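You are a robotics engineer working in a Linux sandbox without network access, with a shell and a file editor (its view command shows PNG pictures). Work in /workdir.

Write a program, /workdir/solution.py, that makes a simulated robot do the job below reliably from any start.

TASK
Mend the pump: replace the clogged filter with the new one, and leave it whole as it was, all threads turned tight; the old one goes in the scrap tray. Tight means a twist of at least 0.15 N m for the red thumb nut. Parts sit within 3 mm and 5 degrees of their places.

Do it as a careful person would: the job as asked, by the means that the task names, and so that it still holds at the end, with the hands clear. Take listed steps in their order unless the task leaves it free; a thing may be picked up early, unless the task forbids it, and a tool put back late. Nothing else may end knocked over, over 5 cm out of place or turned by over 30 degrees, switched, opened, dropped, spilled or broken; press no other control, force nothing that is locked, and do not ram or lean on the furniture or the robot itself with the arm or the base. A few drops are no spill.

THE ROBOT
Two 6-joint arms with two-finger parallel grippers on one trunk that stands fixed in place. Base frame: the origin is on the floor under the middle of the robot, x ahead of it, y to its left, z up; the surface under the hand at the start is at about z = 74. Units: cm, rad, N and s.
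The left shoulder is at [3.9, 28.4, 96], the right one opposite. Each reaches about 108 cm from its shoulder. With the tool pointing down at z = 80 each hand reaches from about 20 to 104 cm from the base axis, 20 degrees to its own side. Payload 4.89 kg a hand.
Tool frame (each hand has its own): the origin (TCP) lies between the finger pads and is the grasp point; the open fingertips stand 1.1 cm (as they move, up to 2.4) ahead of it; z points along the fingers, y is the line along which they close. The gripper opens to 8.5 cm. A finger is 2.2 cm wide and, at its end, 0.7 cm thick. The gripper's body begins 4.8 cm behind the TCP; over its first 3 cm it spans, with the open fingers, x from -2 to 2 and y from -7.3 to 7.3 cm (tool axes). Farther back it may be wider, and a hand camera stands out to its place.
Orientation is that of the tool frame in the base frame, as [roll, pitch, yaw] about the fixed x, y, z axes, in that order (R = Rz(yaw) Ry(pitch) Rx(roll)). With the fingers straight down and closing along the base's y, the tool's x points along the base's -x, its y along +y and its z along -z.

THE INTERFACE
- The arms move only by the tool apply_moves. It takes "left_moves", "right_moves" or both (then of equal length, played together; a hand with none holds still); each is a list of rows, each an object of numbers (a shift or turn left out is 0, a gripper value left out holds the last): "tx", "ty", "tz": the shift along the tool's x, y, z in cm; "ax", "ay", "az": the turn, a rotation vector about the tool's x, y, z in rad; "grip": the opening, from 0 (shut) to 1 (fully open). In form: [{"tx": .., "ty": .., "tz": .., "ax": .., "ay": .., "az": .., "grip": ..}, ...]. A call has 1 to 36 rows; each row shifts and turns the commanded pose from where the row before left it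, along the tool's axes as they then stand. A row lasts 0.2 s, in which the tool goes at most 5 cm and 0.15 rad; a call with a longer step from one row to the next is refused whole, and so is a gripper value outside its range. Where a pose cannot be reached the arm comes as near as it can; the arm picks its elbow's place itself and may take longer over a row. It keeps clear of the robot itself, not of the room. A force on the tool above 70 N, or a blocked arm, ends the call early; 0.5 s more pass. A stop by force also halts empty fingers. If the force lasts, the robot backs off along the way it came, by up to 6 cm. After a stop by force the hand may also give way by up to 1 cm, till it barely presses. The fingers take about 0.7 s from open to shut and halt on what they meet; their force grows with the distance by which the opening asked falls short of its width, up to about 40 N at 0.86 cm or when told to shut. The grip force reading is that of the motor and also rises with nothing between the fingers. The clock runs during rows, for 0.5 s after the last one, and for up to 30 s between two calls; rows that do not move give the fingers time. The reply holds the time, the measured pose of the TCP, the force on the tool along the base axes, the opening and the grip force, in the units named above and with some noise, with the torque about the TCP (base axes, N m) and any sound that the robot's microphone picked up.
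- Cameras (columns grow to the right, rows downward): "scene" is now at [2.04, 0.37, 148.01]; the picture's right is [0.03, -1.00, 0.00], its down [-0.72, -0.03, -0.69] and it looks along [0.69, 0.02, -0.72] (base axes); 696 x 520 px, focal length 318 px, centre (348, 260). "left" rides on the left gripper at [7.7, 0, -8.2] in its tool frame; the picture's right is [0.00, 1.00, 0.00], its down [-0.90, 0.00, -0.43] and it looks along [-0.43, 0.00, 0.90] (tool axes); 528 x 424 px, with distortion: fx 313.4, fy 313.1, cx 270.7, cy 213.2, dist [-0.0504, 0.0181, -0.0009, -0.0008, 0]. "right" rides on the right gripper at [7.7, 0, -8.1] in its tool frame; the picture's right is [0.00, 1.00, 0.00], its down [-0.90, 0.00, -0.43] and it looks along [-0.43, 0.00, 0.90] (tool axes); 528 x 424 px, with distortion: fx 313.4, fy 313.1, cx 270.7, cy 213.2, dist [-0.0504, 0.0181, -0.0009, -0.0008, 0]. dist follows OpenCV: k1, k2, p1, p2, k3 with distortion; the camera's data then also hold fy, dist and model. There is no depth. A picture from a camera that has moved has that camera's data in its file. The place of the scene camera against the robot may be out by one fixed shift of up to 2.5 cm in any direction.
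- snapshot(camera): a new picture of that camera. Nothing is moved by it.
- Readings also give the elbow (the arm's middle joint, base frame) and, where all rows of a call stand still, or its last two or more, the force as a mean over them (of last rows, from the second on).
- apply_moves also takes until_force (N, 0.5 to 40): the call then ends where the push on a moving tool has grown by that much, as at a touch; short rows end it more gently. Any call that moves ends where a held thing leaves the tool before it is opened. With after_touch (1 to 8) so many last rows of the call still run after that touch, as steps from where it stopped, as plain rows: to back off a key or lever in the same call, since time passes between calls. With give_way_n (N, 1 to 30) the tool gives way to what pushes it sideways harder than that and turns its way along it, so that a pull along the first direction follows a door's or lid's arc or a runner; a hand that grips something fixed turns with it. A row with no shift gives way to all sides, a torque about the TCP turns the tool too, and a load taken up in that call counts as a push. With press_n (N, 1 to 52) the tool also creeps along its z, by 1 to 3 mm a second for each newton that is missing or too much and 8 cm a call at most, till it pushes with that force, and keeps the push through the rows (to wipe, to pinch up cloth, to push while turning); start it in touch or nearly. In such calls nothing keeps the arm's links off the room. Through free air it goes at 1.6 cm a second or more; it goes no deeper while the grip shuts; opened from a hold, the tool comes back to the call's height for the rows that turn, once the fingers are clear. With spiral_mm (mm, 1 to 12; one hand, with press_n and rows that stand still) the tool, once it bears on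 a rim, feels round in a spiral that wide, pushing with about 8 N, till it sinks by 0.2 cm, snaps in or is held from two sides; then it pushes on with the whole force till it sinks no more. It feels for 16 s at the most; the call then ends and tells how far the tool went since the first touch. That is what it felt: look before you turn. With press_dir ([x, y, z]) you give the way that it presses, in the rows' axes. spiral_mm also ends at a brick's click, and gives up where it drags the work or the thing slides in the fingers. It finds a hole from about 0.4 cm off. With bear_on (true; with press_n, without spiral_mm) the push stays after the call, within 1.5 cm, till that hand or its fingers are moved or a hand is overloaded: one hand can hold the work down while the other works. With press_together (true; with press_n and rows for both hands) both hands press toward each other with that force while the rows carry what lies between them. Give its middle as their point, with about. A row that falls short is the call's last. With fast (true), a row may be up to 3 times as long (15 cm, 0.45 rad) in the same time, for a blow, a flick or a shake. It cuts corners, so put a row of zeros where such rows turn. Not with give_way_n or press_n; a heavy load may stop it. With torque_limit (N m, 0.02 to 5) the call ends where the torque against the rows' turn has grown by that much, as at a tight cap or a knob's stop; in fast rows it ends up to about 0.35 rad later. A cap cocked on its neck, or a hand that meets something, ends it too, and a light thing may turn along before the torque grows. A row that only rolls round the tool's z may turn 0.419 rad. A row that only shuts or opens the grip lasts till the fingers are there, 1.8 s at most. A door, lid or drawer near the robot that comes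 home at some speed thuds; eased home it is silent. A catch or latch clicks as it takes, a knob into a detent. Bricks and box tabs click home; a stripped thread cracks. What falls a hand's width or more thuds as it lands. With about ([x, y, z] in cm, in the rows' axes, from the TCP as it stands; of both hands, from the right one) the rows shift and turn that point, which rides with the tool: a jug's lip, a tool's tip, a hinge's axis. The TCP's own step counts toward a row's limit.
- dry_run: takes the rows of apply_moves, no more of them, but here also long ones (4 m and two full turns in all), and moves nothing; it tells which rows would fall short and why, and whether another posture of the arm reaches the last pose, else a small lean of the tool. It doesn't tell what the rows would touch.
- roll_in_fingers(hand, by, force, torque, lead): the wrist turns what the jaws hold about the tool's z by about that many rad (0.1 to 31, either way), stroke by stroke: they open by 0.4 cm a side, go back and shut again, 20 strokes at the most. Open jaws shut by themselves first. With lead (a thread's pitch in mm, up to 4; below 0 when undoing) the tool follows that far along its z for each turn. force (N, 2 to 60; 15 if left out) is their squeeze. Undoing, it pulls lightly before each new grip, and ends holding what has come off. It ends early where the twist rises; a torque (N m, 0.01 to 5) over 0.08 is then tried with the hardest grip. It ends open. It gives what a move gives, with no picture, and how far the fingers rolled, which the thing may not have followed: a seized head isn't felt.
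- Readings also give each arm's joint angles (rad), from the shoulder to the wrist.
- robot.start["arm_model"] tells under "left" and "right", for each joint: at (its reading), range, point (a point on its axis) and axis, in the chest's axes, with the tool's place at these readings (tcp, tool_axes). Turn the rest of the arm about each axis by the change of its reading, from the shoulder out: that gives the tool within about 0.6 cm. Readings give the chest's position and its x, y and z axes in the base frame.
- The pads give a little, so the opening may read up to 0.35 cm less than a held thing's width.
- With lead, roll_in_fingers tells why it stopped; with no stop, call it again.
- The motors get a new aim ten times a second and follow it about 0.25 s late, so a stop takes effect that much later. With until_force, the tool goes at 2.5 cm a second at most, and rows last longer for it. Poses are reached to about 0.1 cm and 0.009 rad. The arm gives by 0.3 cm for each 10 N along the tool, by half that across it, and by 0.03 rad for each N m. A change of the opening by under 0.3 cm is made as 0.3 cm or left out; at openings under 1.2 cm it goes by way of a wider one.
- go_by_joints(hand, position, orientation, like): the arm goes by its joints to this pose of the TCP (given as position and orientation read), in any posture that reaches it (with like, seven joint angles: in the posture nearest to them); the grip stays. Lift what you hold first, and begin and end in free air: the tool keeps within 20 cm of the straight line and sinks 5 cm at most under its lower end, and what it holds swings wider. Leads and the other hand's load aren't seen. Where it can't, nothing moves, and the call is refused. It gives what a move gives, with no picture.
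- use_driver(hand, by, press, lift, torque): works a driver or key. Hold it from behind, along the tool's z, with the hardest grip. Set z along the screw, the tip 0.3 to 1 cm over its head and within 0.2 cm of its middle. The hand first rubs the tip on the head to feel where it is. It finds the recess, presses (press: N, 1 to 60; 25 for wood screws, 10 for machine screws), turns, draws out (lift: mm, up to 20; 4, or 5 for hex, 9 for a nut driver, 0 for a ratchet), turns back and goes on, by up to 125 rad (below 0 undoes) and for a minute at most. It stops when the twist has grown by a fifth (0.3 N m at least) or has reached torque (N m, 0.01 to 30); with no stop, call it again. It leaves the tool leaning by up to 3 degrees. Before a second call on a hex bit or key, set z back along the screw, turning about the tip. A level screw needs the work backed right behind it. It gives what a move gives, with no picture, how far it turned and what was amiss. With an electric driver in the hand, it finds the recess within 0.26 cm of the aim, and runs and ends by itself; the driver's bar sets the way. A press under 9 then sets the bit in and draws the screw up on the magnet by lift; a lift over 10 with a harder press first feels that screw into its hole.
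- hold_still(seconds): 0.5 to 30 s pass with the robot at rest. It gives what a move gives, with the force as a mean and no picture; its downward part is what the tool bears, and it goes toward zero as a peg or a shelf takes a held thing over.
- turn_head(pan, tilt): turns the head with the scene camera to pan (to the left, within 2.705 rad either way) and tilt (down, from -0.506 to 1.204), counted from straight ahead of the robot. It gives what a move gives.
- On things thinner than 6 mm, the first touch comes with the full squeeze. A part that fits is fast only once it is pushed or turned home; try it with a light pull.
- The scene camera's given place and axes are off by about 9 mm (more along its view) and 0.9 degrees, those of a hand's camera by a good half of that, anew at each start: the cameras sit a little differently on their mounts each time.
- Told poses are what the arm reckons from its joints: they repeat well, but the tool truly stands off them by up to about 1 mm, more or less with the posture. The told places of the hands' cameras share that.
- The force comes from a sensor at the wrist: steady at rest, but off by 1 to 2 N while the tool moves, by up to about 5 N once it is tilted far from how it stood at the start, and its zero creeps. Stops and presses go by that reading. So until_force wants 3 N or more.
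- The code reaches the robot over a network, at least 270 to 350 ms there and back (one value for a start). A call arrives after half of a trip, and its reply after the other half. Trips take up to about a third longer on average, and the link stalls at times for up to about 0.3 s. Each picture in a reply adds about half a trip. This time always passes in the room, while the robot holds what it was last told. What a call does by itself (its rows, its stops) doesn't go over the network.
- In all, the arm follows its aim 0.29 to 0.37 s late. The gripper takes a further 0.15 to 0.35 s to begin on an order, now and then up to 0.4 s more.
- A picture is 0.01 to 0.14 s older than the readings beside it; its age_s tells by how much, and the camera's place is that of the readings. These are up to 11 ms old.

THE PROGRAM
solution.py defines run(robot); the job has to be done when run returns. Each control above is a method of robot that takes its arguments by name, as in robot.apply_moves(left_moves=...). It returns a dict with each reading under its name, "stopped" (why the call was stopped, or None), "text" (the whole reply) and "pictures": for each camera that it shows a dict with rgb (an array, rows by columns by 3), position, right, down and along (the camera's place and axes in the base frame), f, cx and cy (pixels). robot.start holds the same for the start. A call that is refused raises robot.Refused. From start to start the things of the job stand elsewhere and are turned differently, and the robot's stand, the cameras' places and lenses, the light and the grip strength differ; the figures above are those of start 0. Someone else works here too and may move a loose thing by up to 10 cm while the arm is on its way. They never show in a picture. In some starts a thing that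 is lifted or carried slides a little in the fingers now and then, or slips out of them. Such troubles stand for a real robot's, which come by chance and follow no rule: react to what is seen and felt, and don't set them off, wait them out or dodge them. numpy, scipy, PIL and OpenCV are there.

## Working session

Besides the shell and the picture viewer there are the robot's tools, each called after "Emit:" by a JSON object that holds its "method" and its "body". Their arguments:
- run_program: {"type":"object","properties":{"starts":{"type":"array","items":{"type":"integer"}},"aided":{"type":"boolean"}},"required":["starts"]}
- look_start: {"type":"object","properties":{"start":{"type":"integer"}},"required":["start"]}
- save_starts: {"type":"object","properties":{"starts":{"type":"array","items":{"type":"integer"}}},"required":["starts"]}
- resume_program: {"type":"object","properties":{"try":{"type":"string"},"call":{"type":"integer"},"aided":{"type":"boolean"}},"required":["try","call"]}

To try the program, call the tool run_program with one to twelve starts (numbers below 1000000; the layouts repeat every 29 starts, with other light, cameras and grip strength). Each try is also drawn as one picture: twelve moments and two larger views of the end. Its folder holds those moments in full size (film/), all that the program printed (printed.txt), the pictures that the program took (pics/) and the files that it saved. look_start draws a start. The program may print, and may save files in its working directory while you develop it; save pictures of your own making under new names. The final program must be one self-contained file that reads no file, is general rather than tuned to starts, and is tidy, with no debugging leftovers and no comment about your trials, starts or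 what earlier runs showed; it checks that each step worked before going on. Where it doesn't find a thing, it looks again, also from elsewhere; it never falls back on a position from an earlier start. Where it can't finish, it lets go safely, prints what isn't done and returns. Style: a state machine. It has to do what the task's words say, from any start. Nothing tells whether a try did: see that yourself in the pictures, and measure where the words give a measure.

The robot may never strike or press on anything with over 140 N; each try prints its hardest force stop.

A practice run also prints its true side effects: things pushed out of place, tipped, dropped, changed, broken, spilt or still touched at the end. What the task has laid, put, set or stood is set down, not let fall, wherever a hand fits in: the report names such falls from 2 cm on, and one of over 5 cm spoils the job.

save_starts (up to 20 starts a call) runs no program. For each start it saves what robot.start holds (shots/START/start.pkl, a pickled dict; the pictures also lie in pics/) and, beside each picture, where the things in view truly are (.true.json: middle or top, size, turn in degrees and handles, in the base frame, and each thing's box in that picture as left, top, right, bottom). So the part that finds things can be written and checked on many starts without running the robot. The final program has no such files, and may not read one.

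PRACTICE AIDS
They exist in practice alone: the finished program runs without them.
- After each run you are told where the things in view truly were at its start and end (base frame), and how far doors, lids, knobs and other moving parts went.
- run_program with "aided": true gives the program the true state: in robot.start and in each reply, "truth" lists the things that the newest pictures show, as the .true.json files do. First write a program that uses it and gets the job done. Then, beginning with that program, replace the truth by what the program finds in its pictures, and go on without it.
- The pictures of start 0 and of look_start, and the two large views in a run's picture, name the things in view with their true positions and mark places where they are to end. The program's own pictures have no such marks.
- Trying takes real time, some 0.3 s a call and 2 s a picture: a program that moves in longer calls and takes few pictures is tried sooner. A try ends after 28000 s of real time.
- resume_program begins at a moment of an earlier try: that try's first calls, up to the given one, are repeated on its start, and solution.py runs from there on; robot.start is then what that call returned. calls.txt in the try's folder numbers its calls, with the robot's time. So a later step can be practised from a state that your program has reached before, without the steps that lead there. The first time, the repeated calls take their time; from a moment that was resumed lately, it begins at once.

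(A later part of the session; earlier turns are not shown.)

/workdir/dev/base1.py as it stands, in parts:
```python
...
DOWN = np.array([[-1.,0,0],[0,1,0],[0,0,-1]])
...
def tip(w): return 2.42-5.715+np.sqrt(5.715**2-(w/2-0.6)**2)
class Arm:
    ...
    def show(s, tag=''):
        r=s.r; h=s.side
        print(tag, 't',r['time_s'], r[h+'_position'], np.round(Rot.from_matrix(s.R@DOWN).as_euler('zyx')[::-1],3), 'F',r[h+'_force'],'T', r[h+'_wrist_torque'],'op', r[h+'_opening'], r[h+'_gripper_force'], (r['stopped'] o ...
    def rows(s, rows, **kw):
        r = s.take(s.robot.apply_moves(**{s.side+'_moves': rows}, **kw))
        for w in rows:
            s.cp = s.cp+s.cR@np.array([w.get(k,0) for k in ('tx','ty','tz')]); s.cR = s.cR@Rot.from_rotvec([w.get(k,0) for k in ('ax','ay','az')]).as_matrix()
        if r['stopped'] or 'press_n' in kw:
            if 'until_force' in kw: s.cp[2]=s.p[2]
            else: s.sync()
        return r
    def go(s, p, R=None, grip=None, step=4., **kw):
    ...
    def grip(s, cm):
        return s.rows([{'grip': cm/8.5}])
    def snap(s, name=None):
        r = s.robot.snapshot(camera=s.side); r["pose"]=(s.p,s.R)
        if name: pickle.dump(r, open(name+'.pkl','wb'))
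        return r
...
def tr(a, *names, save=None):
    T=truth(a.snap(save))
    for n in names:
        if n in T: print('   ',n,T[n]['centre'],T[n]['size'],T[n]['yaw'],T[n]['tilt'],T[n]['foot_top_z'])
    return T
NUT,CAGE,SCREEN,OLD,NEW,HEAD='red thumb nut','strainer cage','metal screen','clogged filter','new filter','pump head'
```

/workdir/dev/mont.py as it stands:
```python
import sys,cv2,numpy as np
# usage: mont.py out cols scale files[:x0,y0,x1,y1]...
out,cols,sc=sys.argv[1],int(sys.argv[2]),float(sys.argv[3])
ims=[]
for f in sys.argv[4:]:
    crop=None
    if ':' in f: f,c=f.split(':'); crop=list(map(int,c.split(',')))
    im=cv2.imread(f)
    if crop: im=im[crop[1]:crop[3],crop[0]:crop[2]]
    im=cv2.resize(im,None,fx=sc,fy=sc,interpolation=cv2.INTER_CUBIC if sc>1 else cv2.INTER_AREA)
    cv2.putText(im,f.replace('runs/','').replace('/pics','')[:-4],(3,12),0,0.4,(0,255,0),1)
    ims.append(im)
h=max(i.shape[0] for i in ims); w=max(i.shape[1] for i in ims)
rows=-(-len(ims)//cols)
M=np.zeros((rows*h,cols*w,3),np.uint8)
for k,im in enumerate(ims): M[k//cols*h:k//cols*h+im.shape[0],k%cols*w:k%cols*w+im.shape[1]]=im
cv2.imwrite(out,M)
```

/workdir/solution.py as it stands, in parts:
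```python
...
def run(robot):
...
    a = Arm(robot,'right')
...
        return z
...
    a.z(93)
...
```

```bash
cd /workdir; cat runs/006_start0/printed.txt | cut -c1-200 | head -32
```

```text
at nut t 6.3 [75.49, -2.04, 88.18] [-0.     0.    -0.001] F [-0.3, -0.4, 0.4] T [0.07, -0.07, 0.0] op 4.01 0.0  
pre t 8.5 [75.49, -2.03, 88.2] [ 0.     0.003 -2.344] F [-0.1, 0.3, 1.4] T [-0.04, -0.03, 0.0] op 4.01 0.1  
turn t 12.8 [75.49, -2.03, 88.31] [ 4.000e-03  1.000e-03 -2.967e+00] F [-0.2, -0.8, 3.6] T [0.03, -0.11, -0.04] op 2.95 19.9  
    red thumb nut [75.5, -2.0, 86.4] [3.0, 2.9, 1.4] 54.0 0 [85.7, 87.1]
turn t 23.1 [75.52, -2.04, 88.39] [ 2.000e-03 -2.000e-03 -2.966e+00] F [0.4, -0.8, 3.3] T [0.01, -0.01, -0.04] op 3.0 19.5  
pull t 24.9 [75.49, -2.02, 88.55] [ 2.000e-03  0.000e+00 -2.969e+00] F [0.0, -0.1, -3.6] T [-0.01, -0.02, -0.01] op 3.0 19.4  
    red thumb nut [75.5, -2.0, 86.6] [3.0, 2.9, 1.4] 18.0 0 [85.9, 87.3]
    pump head [75.5, -0.6, 81.0] [9.1, 6.2, 11.8] 91.0 0 [75.1, 86.9]
    red thumb nut [75.5, -2.0, 86.5] [3.0, 2.9, 1.4] 18.0 0 [85.8, 87.2]
turn t 36.3 [75.48, -2.04, 88.48] [-0.004  0.    -2.964] F [0.0, 0.2, 3.2] T [-0.12, -0.11, -0.04] op 2.95 19.4  
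    red thumb nut [75.5, -2.0, 86.6] [3.0, 2.9, 1.4] -18.0 0 [85.9, 87.3]
turn t 47.0 [75.47, -2.06, 88.61] [ 4.000e-03  1.000e-03 -2.967e+00] F [-0.6, -0.5, 3.1] T [0.04, -0.07, -0.04] op 3.0 17.8  
    red thumb nut [75.5, -2.0, 86.7] [3.0, 2.9, 1.4] -54.0 0 [86.0, 87.4]
turn t 57.3 [75.48, -2.04, 88.7] [ 4.000e-03  1.000e-03 -2.967e+00] F [0.1, -0.7, 3.4] T [0.02, -0.02, -0.04] op 2.95 19.0  
    red thumb nut [75.5, -2.0, 86.7] [3.0, 2.9, 1.4] -90.0 0 [86.0, 87.4]
turn t 68.0 [75.48, -2.06, 88.75] [ 0.003  0.003 -2.969] F [-1.2, -0.6, 2.8] T [0.07, -0.12, -0.05] op 3.0 17.1  
pull t 69.7 [75.46, -2.08, 88.92] [ 1.000e-03  2.000e-03 -2.973e+00] F [-0.3, 0.1, -4.1] T [-0.03, -0.06, -0.02] op 3.0 17.0  
    red thumb nut [75.5, -2.0, 87.0] [3.0, 2.9, 1.4] -127.0 0 [86.3, 87.7]
    pump head [75.4, -0.6, 81.0] [9.1, 6.2, 11.8] 91.0 0 [75.1, 86.9]
    red thumb nut [75.5, -2.0, 86.8] [3.0, 2.9, 1.4] -127.0 0 [86.1, 87.5]
turn t 81.1 [75.49, -2.01, 88.82] [ 4.000e-03 -1.000e-03 -2.969e+00] F [-1.2, 0.2, 3.1] T [0.01, -0.18, -0.03] op 2.95 19.0  
    red thumb nut [75.5, -2.0, 86.9] [3.0, 2.9, 1.4] -163.0 0 [86.2, 87.6]
turn t 91.6 [75.47, -2.03, 88.83] [-1.000e-03  2.000e-03 -2.969e+00] F [-0.3, 0.2, 0.5] T [-0.06, -0.04, -0.02] op 2.95 19.0  
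pull t 93.3 [75.46, -2.06, 89.29] [-1.000e-03  2.000e-03 -2.971e+00] F [-0.2, -0.1, 0.4] T [-0.01, -0.04, -0.02] op 2.95 19.0  
    red thumb nut [75.5, -2.0, 87.3] [3.0, 2.9, 1.4] 161.0 0 [86.6, 88.0]
    pump head [75.4, -0.5, 80.8] [9.1, 6.2, 11.8] 91.0 0 [74.9, 86.7]
    red thumb nut [75.5, -2.0, 86.9] [3.0, 2.9, 1.4] 162.0 0 [86.2, 87.6]
turn t 104.7 [75.5, -2.04, 88.95] [ 1.000e-03  2.000e-03 -2.969e+00] F [-0.4, 0.2, 0.3] T [-0.03, -0.06, -0.02] op 3.0 18.0  
pull t 106.5 [75.47, -2.04, 89.39] [ 1.000e-03  2.000e-03 -2.971e+00] F [-0.4, -0.3, 0.1] T [0.04, -0.07, -0.03] op 3.0 18.3  
    red thumb nut [75.5, -2.0, 87.3] [3.0, 2.9, 1.4] 126.0 0 [86.6, 88.0]
    pump head [75.4, -0.5, 80.8] [9.1, 6.2, 11.8] 91.0 0 [74.9, 86.7]
    red thumb nut [75.5, -2.0, 86.9] [3.0, 2.9, 1.4] 126.0 0 [86.2, 87.6]
```

```bash
cd /workdir; sed -i 's/^import numpy as np, cv2, pickle/import numpy as np, cv2, pickle, time\nnp.set_printoptions(suppress=True, precision=3, linewidth=200)/' dev/base1.py; cat dev/base1.py > solution.py; cat >> solution.py <<'E'
def run(robot):
    t0=time.time()
    a = Arm(robot,'right')
    P=[75.47,-2.0]
    def pick(name, xy, ztip, w, op, sq, zlook):
        a.go([*xy,zlook], DOWN, grip=op); tr(a,name,save=None)
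        z=ztip+tip(w)
        a.z(z+2.5); a.z(z,step=0.5); tr(a)
        a.grip(w-sq); a.show('grip '+name); tr(a,name)
        a.z(z+5,step=0.6); a.z(93); a.show('lifted'); tr(a,name)
        return z
    def put(name, xy, z, op):
        a.go([*xy,93]); a.z(z+1); a.z(z-0.3,step=0.1,until_force=3); a.show('put '+name)
        a.grip(op); a.z(z+5); T=tr(a,name); a.z(93)
        return T[name]['centre'][:2]
    a.z(93)
    z=pick(NUT,P,86.3,3.0,4.2,0.5,93); put(NUT,[84,-12],z-86.2+74.9,4.2); print('T',time.time()-t0)
    z=pick(CAGE,P,83.6,5.85,7.5,0.4,91); put(CAGE,[82,-22],z-7,7.5); print('T',time.time()-t0)
    z=pick(SCREEN,P,84.5,1.4,3,0.6,90); put(SCREEN,[74,-14],z-84.1+74.9,3); print('T',time.time()-t0)
    z=pick(OLD,P,82.3,4.75,6.5,0.4,90); put(OLD,[69.5,18.5],z-81.9+75.3,6); print('T',time.time()-t0)
    a.go([*P,93],grip=8.5); a.z(90); tr(a,HEAD,'intake plate')
    a.go([P[0]-5,P[1],90]); tr(a); a.z(93)
    t1=time.time(); a.snap(); print('snap',time.time()-t1)
    t1=time.time(); robot.hold_still(seconds=5); print('hold5',time.time()-t1)
E
```

```text
(no output)
```

Emit:
{"method": "resume_program", "body": {"try": "006_start0", "call": 47, "aided": true}}

```text
start 0: the program ran to its end; ended at 231 s after 77 calls; force stops 0; side effects: none; picture: runs/007_start0/film.png
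truly, at the start (base frame, cm): intake plate middle [75.5, -2.0, 81.5], turned 90.0 degrees; new filter middle [65.0, -25.9, 76.0], turned -9.0 degrees; strainer cage middle [75.5, -2.0, 83.7], turned 90.0 degrees; red thumb nut middle [75.5, -2.0, 86.3], turned 90.0 degrees; scrap tray top [69.5, 18.5, 75.3], turned 90.0 degrees; pump leaflet middle [44.4, 8.3, 87.3], turned 85.0 degrees; scrap tray middle [69.5, 18.5, 76.0], turned 90.0 degrees; pump head middle [75.5, -0.6, 80.8], turned 90.0 degrees; pump board middle [75.5, -2.0, 75.8], turned 90.0 degrees
truly, at the end (base frame, cm): intake plate middle [75.5, -2.0, 81.5], turned 91.0 degrees; new filter middle [65.0, -25.9, 76.0], turned -9.0 degrees; metal screen middle [74.1, -14.0, 75.5], turned 91.0 degrees; strainer cage middle [82.1, -22.0, 76.7], turned 91.0 degrees; red thumb nut middle [84.1, -12.0, 75.6], turned 126.0 degrees; clogged filter middle [69.4, 18.5, 76.4], turned 91.0 degrees; scrap tray top [69.5, 18.5, 75.3], turned 90.0 degrees; pump head middle [75.4, -0.6, 80.8], turned 91.0 degrees; pump board middle [75.5, -2.0, 75.8], turned 90.0 degrees; pump leaflet middle [44.4, 8.3, 87.3], turned 85.0 degrees; scrap tray middle [69.5, 18.5, 76.0], turned 90.0 degrees; folded green t-shirt middle [44.1, -12.5, 59.6], turned -179.0 degrees
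-0.09, 0.0] op 5.88 19.4  
    strainer cage [75.5, -2.0, 83.8] [5.9, 5.8, 3.7] 91.0 0 [81.9, 85.6]
lifted t 154.1 [75.46, -2.1, 92.97] [0.    0.    0.004] F [-1.2, -0.4, -0.2] T [0.07, -0.18, -0.03] op 5.88 19.8  
    strainer cage [75.5, -2.0, 91.2] [5.9, 5.8, 3.7] 91.0 0 [89.4, 93.1]
put strainer cage t 162.0 [82.08, -22.04, 78.52] [-0.002 -0.     0.004] F [-0.2, -0.2, 0.8] T [0.05, -0.06, 0.01] op 5.88 20.0 stopped in row 13 (right hand): the force on the tool changed by as much as was asked; the commanded pose now  
    strainer cage [82.1, -22.0, 76.7] [5.9, 5.8, 3.7] 91.0 0 [74.9, 78.6]
T 110.65591526031494
    metal screen [75.5, -2.0, 84.7] [4.8, 4.7, 1.1] 91.0 0 [84.1, 85.2]
grip metal screen t 175.0 [75.5, -2.07, 86.88] [-0.004 -0.002  0.002] F [-0.4, 0.9, 1.0] T [-0.12, -0.06, 0.0] op 1.61 27.4  
    metal screen [75.5, -2.0, 84.7] [4.8, 4.7, 1.1] 91.0 0 [84.1, 85.2]
lifted t 179.5 [75.48, -2.05, 93.02] [-0.004 -0.002  0.002] F [-0.1, 0.1, -0.3] T [0.0, 0.0, -0.02] op 1.61 26.8  
    metal screen [75.5, -2.0, 90.8] [4.8, 4.7, 1.1] 91.0 0 [90.2, 91.4]
put metal screen t 187.0 [74.05, -14.07, 77.66] [-0.004 -0.002  0.002] F [-0.6, 0.3, 1.2] T [-0.04, -0.09, 0.01] op 1.61 27.1 stopped in row 13 (right hand): the force on the tool changed by as much as was asked; the commanded pose now  
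    metal screen [74.1, -14.0, 75.5] [4.8, 4.7, 1.1] 91.0 0 [74.9, 76.0]
T 158.60698175430298
    clogged filter [75.5, -2.0, 83.0] [4.8, 4.7, 2.2] 91.0 0 [81.9, 84.1]
grip clogged filter t 200.3 [75.52, -2.03, 84.45] [-0.004 -0.002  0.002] F [-0.6, 0.2, 1.5] T [-0.05, -0.09, 0.0] op 4.37 2.0 stopped in row 1 (right hand): the held thing left the tool; the commanded pose is now the measured one 
    clogged filter [75.5, -2.0, 83.0] [4.8, 4.7, 2.2] 91.0 0 [81.9, 84.1]
lifted t 204.8 [75.51, -2.03, 93.0] [-0.004 -0.002  0.002] F [-0.3, 0.2, 0.1] T [-0.03, -0.02, -0.02] op 4.37 1.7  
    clogged filter [75.5, -2.0, 91.5] [4.8, 4.7, 2.2] 91.0 0 [90.4, 92.6]
put clogged filter t 212.8 [69.45, 18.47, 77.84] [-0.004 -0.002  0.002] F [-0.6, 0.1, 1.8] T [0.01, -0.11, 0.0] op 4.37 1.6 stopped in row 14 (right hand): the force on the tool changed by as much as was asked; the commanded pose now  
    clogged filter [69.4, 18.5, 76.4] [4.8, 4.7, 2.2] 91.0 0 [75.3, 77.5]
T 218.49647545814514
    pump head [75.4, -0.6, 80.8] [9.1, 6.2, 11.8] 91.0 0 [74.9, 86.7]
    intake plate [75.5, -2.0, 81.5] [6.0, 5.8, 0.8] 91.0 0 [81.1, 81.9]
snap 1.097186803817749
hold5 6.021429538726807
```

```bash
cd /workdir; D=$(ls -d runs/* | tail -1); echo $D; cat $D/printed.txt | cut -c1-170 | head -18; ls $D/pics/*.png | wc -l
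```

```text
runs/007_start0
    red thumb nut [75.5, -2.0, 86.9] [3.0, 2.9, 1.4] 126.0 0 [86.2, 87.6]
grip red thumb nut t 124.5 [75.48, -2.08, 88.69] [0.    0.    0.004] F [-0.4, 0.3, 0.0] T [-0.04, -0.07, 0.0] op 2.95 19.2  
    red thumb nut [75.5, -2.0, 86.9] [3.0, 2.9, 1.4] 126.0 0 [86.2, 87.6]
lifted t 128.9 [75.46, -2.06, 93.05] [0.    0.    0.004] F [-0.9, -0.1, -0.1] T [0.02, -0.15, 0.0] op 2.95 19.9  
    red thumb nut [75.5, -2.0, 91.3] [3.0, 2.9, 1.4] 126.0 0 [90.5, 92.0]
put red thumb nut t 136.5 [84.07, -12.06, 77.39] [0.    0.    0.004] F [-0.3, -0.1, 1.6] T [-0.01, -0.07, -0.03] op 2.95 19.4 stopped in row 13 (right hand): the force on
    red thumb nut [84.1, -12.0, 75.6] [3.0, 2.9, 1.4] 126.0 0 [74.9, 76.3]
T 55.49339008331299
    strainer cage [75.5, -2.0, 83.7] [5.9, 5.8, 3.7] 91.0 0 [81.9, 85.6]
grip strainer cage t 149.7 [75.48, -2.08, 85.51] [0.    0.    0.004] F [-0.6, -0.3, 0.7] T [0.04, -0.09, 0.0] op 5.88 19.4  
    strainer cage [75.5, -2.0, 83.8] [5.9, 5.8, 3.7] 91.0 0 [81.9, 85.6]
lifted t 154.1 [75.46, -2.1, 92.97] [0.    0.    0.004] F [-1.2, -0.4, -0.2] T [0.07, -0.18, -0.03] op 5.88 19.8  
    strainer cage [75.5, -2.0, 91.2] [5.9, 5.8, 3.7] 91.0 0 [89.4, 93.1]
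put strainer cage t 162.0 [82.08, -22.04, 78.52] [-0.002 -0.     0.004] F [-0.2, -0.2, 0.8] T [0.05, -0.06, 0.01] op 5.88 20.0 stopped in row 13 (right hand): the force o
    strainer cage [82.1, -22.0, 76.7] [5.9, 5.8, 3.7] 91.0 0 [74.9, 78.6]
T 110.65591526031494
    metal screen [75.5, -2.0, 84.7] [4.8, 4.7, 1.1] 91.0 0 [84.1, 85.2]
grip metal screen t 175.0 [75.5, -2.07, 86.88] [-0.004 -0.002  0.002] F [-0.4, 0.9, 1.0] T [-0.12, -0.06, 0.0] op 1.61 27.4  
23
```

```bash
cd /workdir; P=runs/007_start0/pics; ls $P/*.png | xargs -n1 basename | tr '\n' ' '; python3 dev/mont.py v/a.png 5 1.25 $(ls $P/*right.png | sed -n '2,20p' | sed 's/$/:130,110,410,400/')
```

```text
069_right.png 073_right.png 075_right.png 079_right.png 086_right.png 089_right.png 093_right.png 095_right.png 099_right.png 106_right.png 109_right.png 113_right.png 115_right.png 118_right.png 126_right.png 129_right.png 132_right.png 135_right.png 138_right.png 145_right.png 149_right.png 151_right.png 154_right.png 
```

View /workdir/v/a.png

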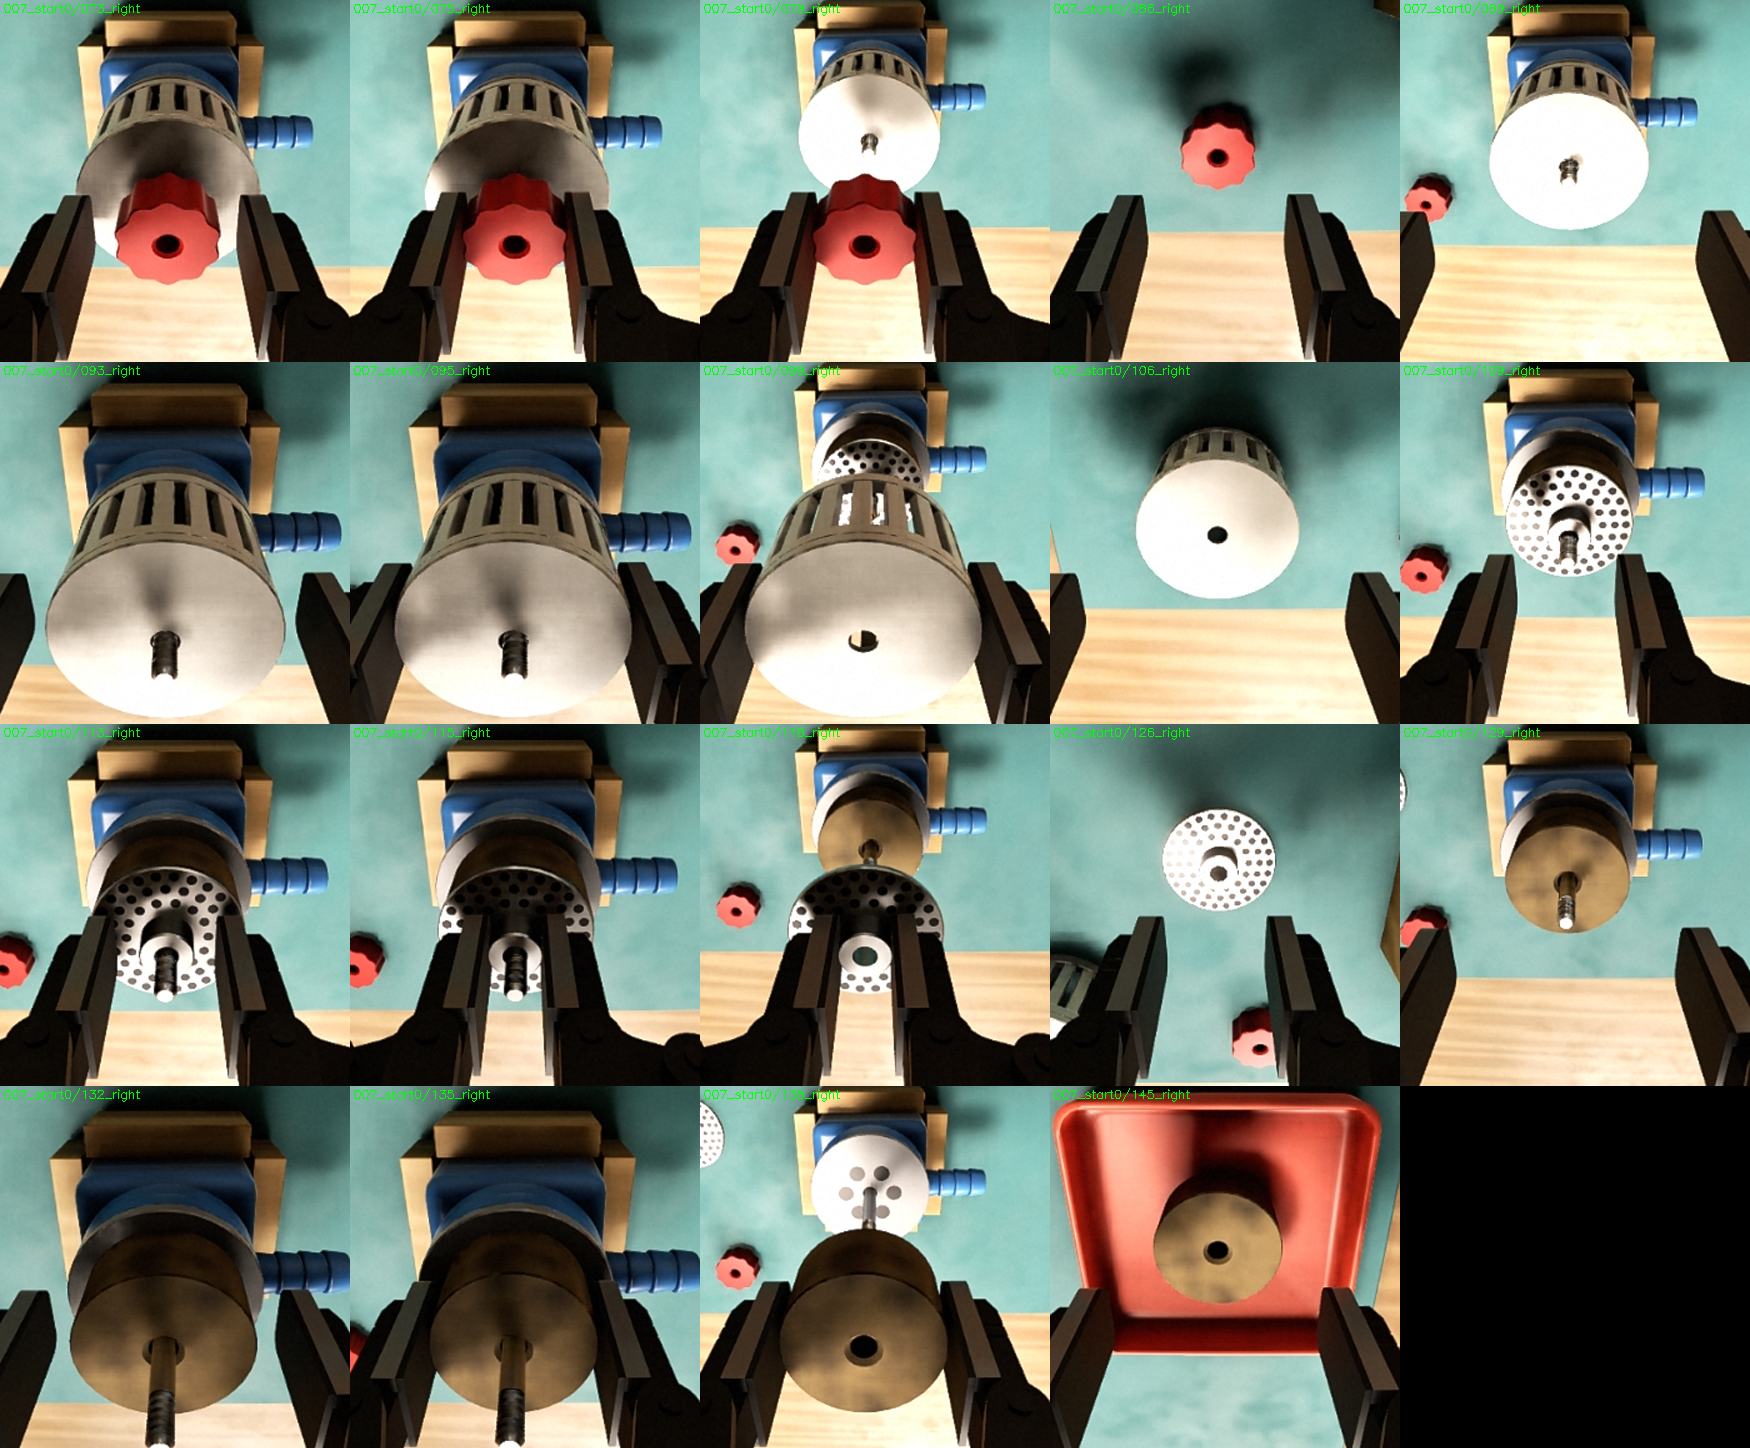

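```bash
cd /workdir; tail -2 runs/007_start0/calls.txt; cat dev/base1.py > solution.py; cat >> solution.py <<'E'
def run(robot):
    a = Arm(robot,'right')
    P=np.array([75.47,-2.0])
    def pick(name, xy, ztip, w, op, sq):
        z=ztip+tip(w)
        a.go([*xy,93], DOWN, grip=op); a.z(z+4); tr(a)
        a.z(z,step=0.8)
        a.grip(w-sq); a.show('grip '+name)
        a.z(93); tr(a,name)
        return z
    def tol(name, z, zentry, offs, op):
        for o in offs:
            a.go([*(P+o),max(a.cp[2],zentry+0.6)]); 
            if a.cp[2]>zentry+0.7: a.z(zentry+0.6)
            a.z(zentry-0.8,step=0.1,until_force=3); a.show(f'{name} off {o} entry {zentry:.2f}'); tr(a,name,HEAD)
            a.z(zentry+0.6)
        a.go([*P,zentry+0.6]); a.z(z-0.3,step=0.2,until_force=3); a.show(f'seat {z:.2f}')
        a.grip(op); a.z(93); tr(a,name)
    z=pick(NEW,[65,-25.9],75.4,4.0,6.5,0.3); tol(NEW,z+7,z-74.9+86.7,[(0.15,0),(0,0.25),(-0.35,0)],6.5)
    z=pick(SCREEN,[74.07,-14.02],75.3,1.4,3,0.6); tol(SCREEN,z+9.2,z-74.9+86.7,[(0.1,0),(0,0.18),(-0.25,0)],3)
    z=pick(CAGE,[82.08,-22.0],76.6,5.85,7.5,0.4); tol(CAGE,z+7,z-74.9+86.7-3.4,[(0.1,0),(0,0.18),(-0.25,0)],7.5)
    z=pick(NUT,[84.08,-12.0],75.1,3,4.2,0.5)
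    ze=z-74.9+86.7
    a.go([*P,93]); a.rows([{'az':-0.4}]*7); a.z(ze+0.5); a.z(ze-0.8,step=0.1,until_force=3); a.show(f'nut {ze:.2f}'); tr(a,NUT)
    n=11; d=4.398/n
    for i in range(12):
        r=a.rows([{'grip':2.4/8.5}]+[{'az':d,'tz':0.07/n}]*n, torque_limit=0.12); a.show('turn')
        if r['stopped']: break
        a.rows([{'grip':4/8.5}]+[{'az':-d}]*n)
        if i<3: tr(a,NUT)
    tr(a,NUT,HEAD,CAGE)
    for i in range(4):
        a.rows([{'az':0.03}]*2+[{}]*3); a.show('more'); tr(a,NUT,HEAD)
    a.grip(4.2); a.show('open'); a.z(95); tr(a,NUT,HEAD,CAGE,SCREEN,NEW)
E
```

```text
123 225.1 s snapshot
124 231.1 s hold_still
```

Emit:
{"method": "resume_program", "body": {"try": "007_start0", "call": 122, "aided": true}}

```text
start 0: the program ran to its end; ended at 433 s after 117 calls; force stops 0; side effects: none; picture: runs/008_start0/film.png
truly, at the start (base frame, cm): intake plate middle [75.5, -2.0, 81.5], turned 90.0 degrees; new filter middle [65.0, -25.9, 76.0], turned -9.0 degrees; strainer cage middle [75.5, -2.0, 83.7], turned 90.0 degrees; red thumb nut middle [75.5, -2.0, 86.3], turned 90.0 degrees; scrap tray top [69.5, 18.5, 75.3], turned 90.0 degrees; pump leaflet middle [44.4, 8.3, 87.3], turned 85.0 degrees; scrap tray middle [69.5, 18.5, 76.0], turned 90.0 degrees; pump head middle [75.5, -0.6, 80.8], turned 90.0 degrees; pump board middle [75.5, -2.0, 75.8], turned 90.0 degrees
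truly, at the end (base frame, cm): intake plate middle [75.5, -2.0, 81.5], turned 90.0 degrees; new filter middle [75.4, -2.0, 83.0], turned -13.0 degrees; strainer cage middle [75.5, -2.0, 83.7], turned 25.0 degrees; red thumb nut middle [75.5, -2.0, 86.4], turned -102.0 degrees; clogged filter middle [69.4, 18.5, 76.4], turned 91.0 degrees; scrap tray top [69.5, 18.5, 75.3], turned 90.0 degrees; pump head middle [75.5, -0.5, 80.8], turned 90.0 degrees; pump board middle [75.5, -2.0, 75.8], turned 90.0 degrees; pump leaflet middle [44.4, 8.3, 87.3], turned 85.0 degrees; scrap tray middle [69.5, 18.5, 76.0], turned 90.0 degrees
 -2.05, 88.44] [-0.002  0.004 -1.597] F [-1.4, -0.5, 0.7] T [0.01, -0.18, 0.02] op 3.0 20.8  
    red thumb nut [75.5, -2.0, 86.7] [3.0, 2.9, 1.4] -109.0 0 [86.0, 87.4]
turn t 388.9 [75.49, -2.01, 88.32] [-0.003 -0.001 -1.596] F [-1.2, -0.5, 0.9] T [0.07, -0.18, 0.03] op 3.0 23.3  
turn t 396.9 [75.5, -2.04, 88.19] [-0.003  0.002 -1.599] F [-1.5, 0.1, 0.2] T [-0.03, -0.21, 0.03] op 2.95 19.5  
turn t 405.3 [75.49, -2.04, 88.14] [-0.002  0.001 -1.604] F [-1.6, -0.4, 3.3] T [0.07, -0.28, 0.02] op 2.93 18.9  
turn t 413.3 [75.51, -2.09, 88.02] [-0.002 -0.002 -1.601] F [-0.4, -0.3, 0.8] T [-0.03, -0.42, 0.05] op 2.95 19.4  
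turn t 419.4 [75.5, -1.98, 87.98] [-0.     0.001  1.903] F [-0.7, 0.3, 0.8] T [-0.02, -0.17, -0.03] op 3.0 20.5 stopped in row 4 (right hand): the torque grew by the amount asked; the commanded pose is now the measured one 
    red thumb nut [75.5, -2.0, 86.4] [3.0, 2.9, 1.4] -88.0 0 [85.7, 87.1]
    pump head [75.5, -0.6, 80.8] [9.1, 6.2, 11.8] 91.0 0 [74.9, 86.7]
    strainer cage [75.5, -2.0, 83.7] [5.9, 5.8, 3.7] 38.0 0 [81.9, 85.6]
more t 421.9 [75.5, -1.98, 87.98] [-0.     0.     1.851] F [-1.3, -1.1, 0.5] T [0.14, -0.24, 0.03] op 3.0 20.9  
    red thumb nut [75.5, -2.0, 86.4] [3.0, 2.9, 1.4] -92.0 0 [85.7, 87.1]
    pump head [75.5, -0.6, 80.8] [9.1, 6.2, 11.8] 91.0 0 [74.9, 86.7]
more t 424.3 [75.5, -1.98, 87.98] [ 0.    -0.001  1.791] F [-1.1, -0.3, 0.5] T [0.04, -0.19, 0.02] op 3.0 21.0  
    red thumb nut [75.5, -2.0, 86.4] [3.0, 2.9, 1.4] -95.0 0 [85.7, 87.1]
    pump head [75.5, -0.6, 80.8] [9.1, 6.2, 11.8] 91.0 0 [74.9, 86.7]
more t 426.8 [75.5, -1.98, 87.98] [-0.     0.001  1.73 ] F [-1.5, -0.3, 0.5] T [0.04, -0.2, 0.03] op 3.0 20.6  
    red thumb nut [75.5, -2.0, 86.4] [3.0, 2.9, 1.4] -99.0 0 [85.7, 87.1]
    pump head [75.5, -0.6, 80.8] [9.1, 6.2, 11.8] 91.0 0 [74.9, 86.7]
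more t 429.2 [75.49, -1.98, 87.98] [ 0.    -0.     1.669] F [-1.2, -0.3, 0.5] T [0.04, -0.15, 0.02] op 3.0 20.7  
    red thumb nut [75.5, -2.0, 86.4] [3.0, 2.9, 1.4] -102.0 0 [85.7, 87.1]
    pump head [75.5, -0.5, 80.8] [9.1, 6.2, 11.8] 90.0 0 [74.9, 86.7]
open t 431.3 [75.49, -1.98, 87.97] [ 0.    -0.     1.669] F [-1.3, 0.1, 0.4] T [-0.01, -0.18, 0.01] op 4.2 0.0  
    red thumb nut [75.5, -2.0, 86.4] [3.0, 2.9, 1.4] -102.0 0 [85.7, 87.1]
    pump head [75.5, -0.5, 80.8] [9.1, 6.2, 11.8] 90.0 0 [74.9, 86.7]
    strainer cage [75.5, -2.0, 83.7] [5.9, 5.8, 3.7] 25.0 0 [81.9, 85.6]
    new filter [75.4, -2.0, 83.0] [4.8, 4.7, 2.2] -13.0 0 [81.9, 84.1]
```

```bash
cd /workdir; D=$(ls -d runs/* | tail -1); echo $D; cat $D/printed.txt | sed 's/(right hand).*//; s/\[[0-9]\.[0-9], [0-9]\.[0-9], [0-9]*\.[0-9]\] \(-\?[0-9]*\.0 \)/\1/' | cut -c1-190 
```

```text
runs/008_start0
grip new filter t 232.9 [65.02, -25.89, 77.8] [-0.004 -0.002  0.002] F [-0.9, 0.2, 3.1] T [-0.01, -0.12, 0.01] op 3.79 3.1  
    new filter [65.0, -25.9, 91.3] -8.0 0 [90.2, 92.4]
new filter off (0.15, 0) entry 89.45 t 244.2 [75.63, -2.01, 88.7] [ 0.002  0.002 -0.   ] F [-0.9, -0.6, 0.6] T [0.07, -0.11, 0.0] op 3.79 2.4  
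    new filter [75.6, -2.0, 86.9] -8.0 0 [85.8, 88.0]
    pump head [75.4, -0.6, 80.8] 91.0 0 [74.9, 86.7]
new filter off (0, 0.25) entry 89.45 t 249.6 [75.49, -1.84, 89.52] [ 0.002  0.002 -0.   ] F [-0.5, -1.2, 1.2] T [0.01, -0.09, -0.01] op 3.79 2.0 stopped in row 8 
    new filter [75.4, -1.8, 87.7] -8.0 0 [86.6, 88.9]
    pump head [75.4, -0.5, 80.8] 91.0 0 [74.9, 86.7]
new filter off (-0.35, 0) entry 89.45 t 254.9 [75.16, -2.02, 89.61] [ 0.002  0.002 -0.   ] F [-0.6, -0.1, 0.5] T [0.01, -0.11, 0.02] op 3.77 2.9 stopped in row 8 
    new filter [75.1, -2.0, 87.8] -8.0 0 [86.7, 88.9]
    pump head [75.4, -0.5, 80.8] 91.0 0 [74.9, 86.7]
seat 84.65 t 260.7 [75.51, -2.02, 88.27] [ 0.002  0.002 -0.   ] F [-0.8, -0.4, 0.3] T [0.05, -0.12, 0.0] op 3.77 2.4 stopped in row 11 
    new filter [75.5, -2.0, 83.0] -13.0 0 [81.9, 84.1]
grip metal screen t 271.9 [74.03, -14.06, 77.68] [ 0.002  0.002 -0.   ] F [-0.9, -0.2, 1.1] T [0.02, -0.14, -0.01] op 1.61 31.3  
    metal screen [74.1, -14.0, 90.8] 91.0 0 [90.2, 91.3]
metal screen off (0.1, 0) entry 89.52 t 280.0 [75.58, -2.02, 89.35] [ 0.002  0.002 -0.   ] F [-1.1, -0.4, 1.1] T [0.07, -0.13, -0.01] op 1.61 30.9 stopped in row 10 
    metal screen [75.6, -2.0, 87.1] 91.0 0 [86.5, 87.7]
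    pump head [75.4, -0.5, 80.8] 91.0 0 [74.9, 86.7]
metal screen off (0, 0.18) entry 89.52 t 285.5 [75.48, -1.87, 89.4] [-0.001  0.002 -0.   ] F [-1.4, -0.4, 1.2] T [0.03, -0.24, -0.01] op 1.61 30.7 stopped in row 10 
    metal screen [75.5, -1.8, 87.2] 91.0 0 [86.6, 87.8]
    pump head [75.5, -0.5, 80.8] 91.0 0 [74.9, 86.7]
metal screen off (-0.25, 0) entry 89.52 t 291.4 [75.33, -2.06, 89.39] [ 0.002 -0.    -0.   ] F [0.5, 0.1, 1.1] T [0.03, -0.13, 0.0] op 1.61 30.9 stopped in row 11 
    metal screen [75.4, -2.0, 87.2] 91.0 0 [86.6, 87.7]
    pump head [75.4, -0.5, 80.8] 91.0 0 [74.9, 86.7]
seat 86.92 t 299.0 [75.5, -2.04, 86.91] [ 0.002  0.002 -0.   ] F [-0.6, 0.0, 1.1] T [0.01, -0.12, 0.01] op 1.61 31.0 stopped in row 18 
    metal screen [75.5, -2.0, 84.7] 91.0 0 [84.1, 85.2]
grip strainer cage t 310.3 [82.1, -22.03, 78.53] [-0.001 -0.     0.002] F [-0.9, 0.3, 0.8] T [-0.05, -0.17, 0.0] op 5.88 18.8  
    strainer cage [82.1, -22.0, 91.2] 91.0 0 [89.4, 93.1]
strainer cage off (0.1, 0) entry 86.93 t 320.0 [75.58, -2.01, 86.15] [-0.001 -0.     0.002] F [-1.0, 0.5, 0.4] T [-0.06, -0.16, -0.01] op 5.88 19.8  
    strainer cage [75.5, -2.0, 84.4] 91.0 0 [82.5, 86.2]
    pump head [75.4, -0.5, 80.8] 91.0 0 [74.9, 86.7]
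strainer cage off (0, 0.18) entry 86.93 t 325.8 [75.5, -1.9, 86.74] [-0.001 -0.     0.002] F [-0.7, -0.8, 0.9] T [0.06, -0.11, 0.01] op 5.88 19.7 stopped in row 10 
    strainer cage [75.5, -1.9, 85.0] 91.0 0 [83.1, 86.8]
    pump head [75.4, -0.5, 80.8] 91.0 0 [74.9, 86.7]
strainer cage off (-0.25, 0) entry 86.93 t 331.3 [75.29, -2.01, 86.82] [-0.001 -0.     0.002] F [-0.1, 0.2, 1.4] T [-0.02, -0.14, 0.0] op 5.88 19.3 stopped in row 10 
    strainer cage [75.3, -2.0, 85.0] 91.0 0 [83.2, 86.9]
    pump head [75.4, -0.5, 80.8] 91.0 0 [74.9, 86.7]
seat 85.53 t 337.6 [75.49, -2.01, 85.52] [-0.    -0.     0.002] F [-0.8, 0.2, 1.2] T [-0.02, -0.15, 0.01] op 5.88 19.7 stopped in row 12 
    strainer cage [75.5, -2.0, 83.7] 91.0 0 [81.9, 85.6]
grip red thumb nut t 348.7 [84.08, -12.05, 77.46] [-0.001 -0.     0.003] F [-1.1, 0.3, 0.7] T [-0.03, -0.16, -0.02] op 2.95 18.7  
    red thumb nut [84.1, -12.0, 91.1] 126.0 0 [90.4, 91.8]
nut 89.25 t 359.5 [75.49, -2.06, 88.74] [-0.001  0.001  2.798] F [-1.0, -0.9, 1.2] T [0.05, -0.17, -0.01] op 2.95 18.9 stopped in row 12 
    red thumb nut [75.4, -2.0, 86.9] -73.0 0 [86.2, 87.6]
turn t 364.3 [75.5, -1.99, 88.69] [-0.002  0.002 -1.596] F [-0.1, 0.1, 1.0] T [0.03, -0.08, 0.02] op 2.93 18.6  
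    red thumb nut [75.5, -2.0, 86.8] 35.0 0 [86.1, 87.5]
turn t 372.4 [75.49, -2.02, 88.58] [-0.002 -0.003 -1.602] F [-1.6, 0.5, 2.8] T [-0.1, -0.22, 0.01] op 2.95 19.3  
    red thumb nut [75.5, -2.0, 86.8] 143.0 0 [86.1, 87.5]
turn t 380.5 [75.5, -2.05, 88.44] [-0.002  0.004 -1.597] F [-1.4, -0.5, 0.7] T [0.01, -0.18, 0.02] op 3.0 20.8  
    red thumb nut [75.5, -2.0, 86.7] -109.0 0 [86.0, 87.4]
turn t 388.9 [75.49, -2.01, 88.32] [-0.003 -0.001 -1.596] F [-1.2, -0.5, 0.9] T [0.07, -0.18, 0.03] op 3.0 23.3  
turn t 396.9 [75.5, -2.04, 88.19] [-0.003  0.002 -1.599] F [-1.5, 0.1, 0.2] T [-0.03, -0.21, 0.03] op 2.95 19.5  
turn t 405.3 [75.49, -2.04, 88.14] [-0.002  0.001 -1.604] F [-1.6, -0.4, 3.3] T [0.07, -0.28, 0.02] op 2.93 18.9  
turn t 413.3 [75.51, -2.09, 88.02] [-0.002 -0.002 -1.601] F [-0.4, -0.3, 0.8] T [-0.03, -0.42, 0.05] op 2.95 19.4  
turn t 419.4 [75.5, -1.98, 87.98] [-0.     0.001  1.903] F [-0.7, 0.3, 0.8] T [-0.02, -0.17, -0.03] op 3.0 20.5 stopped in row 4 
    red thumb nut [75.5, -2.0, 86.4] -88.0 0 [85.7, 87.1]
    pump head [75.5, -0.6, 80.8] 91.0 0 [74.9, 86.7]
    strainer cage [75.5, -2.0, 83.7] 38.0 0 [81.9, 85.6]
more t 421.9 [75.5, -1.98, 87.98] [-0.     0.     1.851] F [-1.3, -1.1, 0.5] T [0.14, -0.24, 0.03] op 3.0 20.9  
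    red thumb nut [75.5, -2.0, 86.4] -92.0 0 [85.7, 87.1]
    pump head [75.5, -0.6, 80.8] 91.0 0 [74.9, 86.7]
more t 424.3 [75.5, -1.98, 87.98] [ 0.    -0.001  1.791] F [-1.1, -0.3, 0.5] T [0.04, -0.19, 0.02] op 3.0 21.0  
    red thumb nut [75.5, -2.0, 86.4] -95.0 0 [85.7, 87.1]
    pump head [75.5, -0.6, 80.8] 91.0 0 [74.9, 86.7]
more t 426.8 [75.5, -1.98, 87.98] [-0.     0.001  1.73 ] F [-1.5, -0.3, 0.5] T [0.04, -0.2, 0.03] op 3.0 20.6  
    red thumb nut [75.5, -2.0, 86.4] -99.0 0 [85.7, 87.1]
    pump head [75.5, -0.6, 80.8] 91.0 0 [74.9, 86.7]
more t 429.2 [75.49, -1.98, 87.98] [ 0.    -0.     1.669] F [-1.2, -0.3, 0.5] T [0.04, -0.15, 0.02] op 3.0 20.7  
    red thumb nut [75.5, -2.0, 86.4] -102.0 0 [85.7, 87.1]
    pump head [75.5, -0.5, 80.8] 90.0 0 [74.9, 86.7]
open t 431.3 [75.49, -1.98, 87.97] [ 0.    -0.     1.669] F [-1.3, 0.1, 0.4] T [-0.01, -0.18, 0.01] op 4.2 0.0  
    red thumb nut [75.5, -2.0, 86.4] -102.0 0 [85.7, 87.1]
    pump head [75.5, -0.5, 80.8] 90.0 0 [74.9, 86.7]
    strainer cage [75.5, -2.0, 83.7] 25.0 0 [81.9, 85.6]
    new filter [75.4, -2.0, 83.0] -13.0 0 [81.9, 84.1]
```

```bash
cd /workdir; python3 - <<'E'
import json,pickle,cv2,numpy as np
for s in (21,17,27):
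  for t in json.load(open(f'shots/{s}/pics/000_scene.true.json'))['things']:
    if t['name'] in ('pump leaflet','new filter','pump board'): print(s,t)
a=cv2.resize(cv2.imread('shots/21/pics/000_scene.png')[190:400,200:480],None,fx=2.6,fy=2.6,interpolation=cv2.INTER_CUBIC)
b=cv2.resize(cv2.imread('shots/0/pics/000_scene.png')[190:400,180:460],None,fx=2.6,fy=2.6,interpolation=cv2.INTER_CUBIC)
c=np.hstack([cv2.imread('shots/21/pics/000_right.png'),cv2.imread('shots/21/pics/000_left.png'),np.zeros((424,400,3),np.uint8)])
cv2.imwrite('v/a.png',np.vstack([np.hstack([a,b]),c]))
E
```

```text
21 {'name': 'new filter', 'centre': [67.7, -4.5, 76.2], 'size': [4.8, 4.7, 2.2], 'yaw': 157.0, 'tilt': 5, 'foot_top_z': [74.8, 77.5]}
21 {'name': 'pump leaflet', 'centre': [50.3, 7.7, 89.0], 'size': [42.0, 19.3, 26.5], 'yaw': 118.0, 'tilt': 5, 'foot_top_z': [74.0, 104.0], 'box': [223, 215, 446, 385]}
17 {'name': 'new filter', 'centre': [66.3, -36.3, 75.7], 'size': [4.8, 4.7, 2.2], 'yaw': -105.0, 'tilt': 15, 'foot_top_z': [73.9, 77.5], 'box': [429, 263, 447, 275]}
17 {'name': 'pump leaflet', 'centre': [46.5, -9.8, 87.3], 'size': [42.0, 19.3, 26.5], 'yaw': 102.0, 'tilt': 0, 'foot_top_z': [74.0, 100.5], 'box': [256, 265, 472, 404]}
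17 {'name': 'pump board', 'centre': [75.5, -7.0, 75.8], 'size': [56.0, 27.0, 3.7], 'yaw': 90.0, 'tilt': 0, 'foot_top_z': [74.0, 77.7], 'box': [239, 226, 438, 302]}
27 {'name': 'new filter', 'centre': [69.1, -32.2, 75.6], 'size': [4.8, 4.7, 2.2], 'yaw': 33.0, 'tilt': 12, 'foot_top_z': [73.8, 77.3], 'box': [433, 265, 450, 281]}
27 {'name': 'pump leaflet', 'centre': [46.9, -0.6, 87.3], 'size': [42.0, 19.3, 26.5], 'yaw': 87.0, 'tilt': 0, 'foot_top_z': [74.0, 100.5], 'box': [235, 294, 451, 377]}
27 {'name': 'pump board', 'centre': [75.5, -2.0, 75.8], 'size': [56.0, 27.0, 3.7], 'yaw': 90.0, 'tilt': 0, 'foot_top_z': [74.0, 77.7], 'box': [256, 235, 440, 294]}
```

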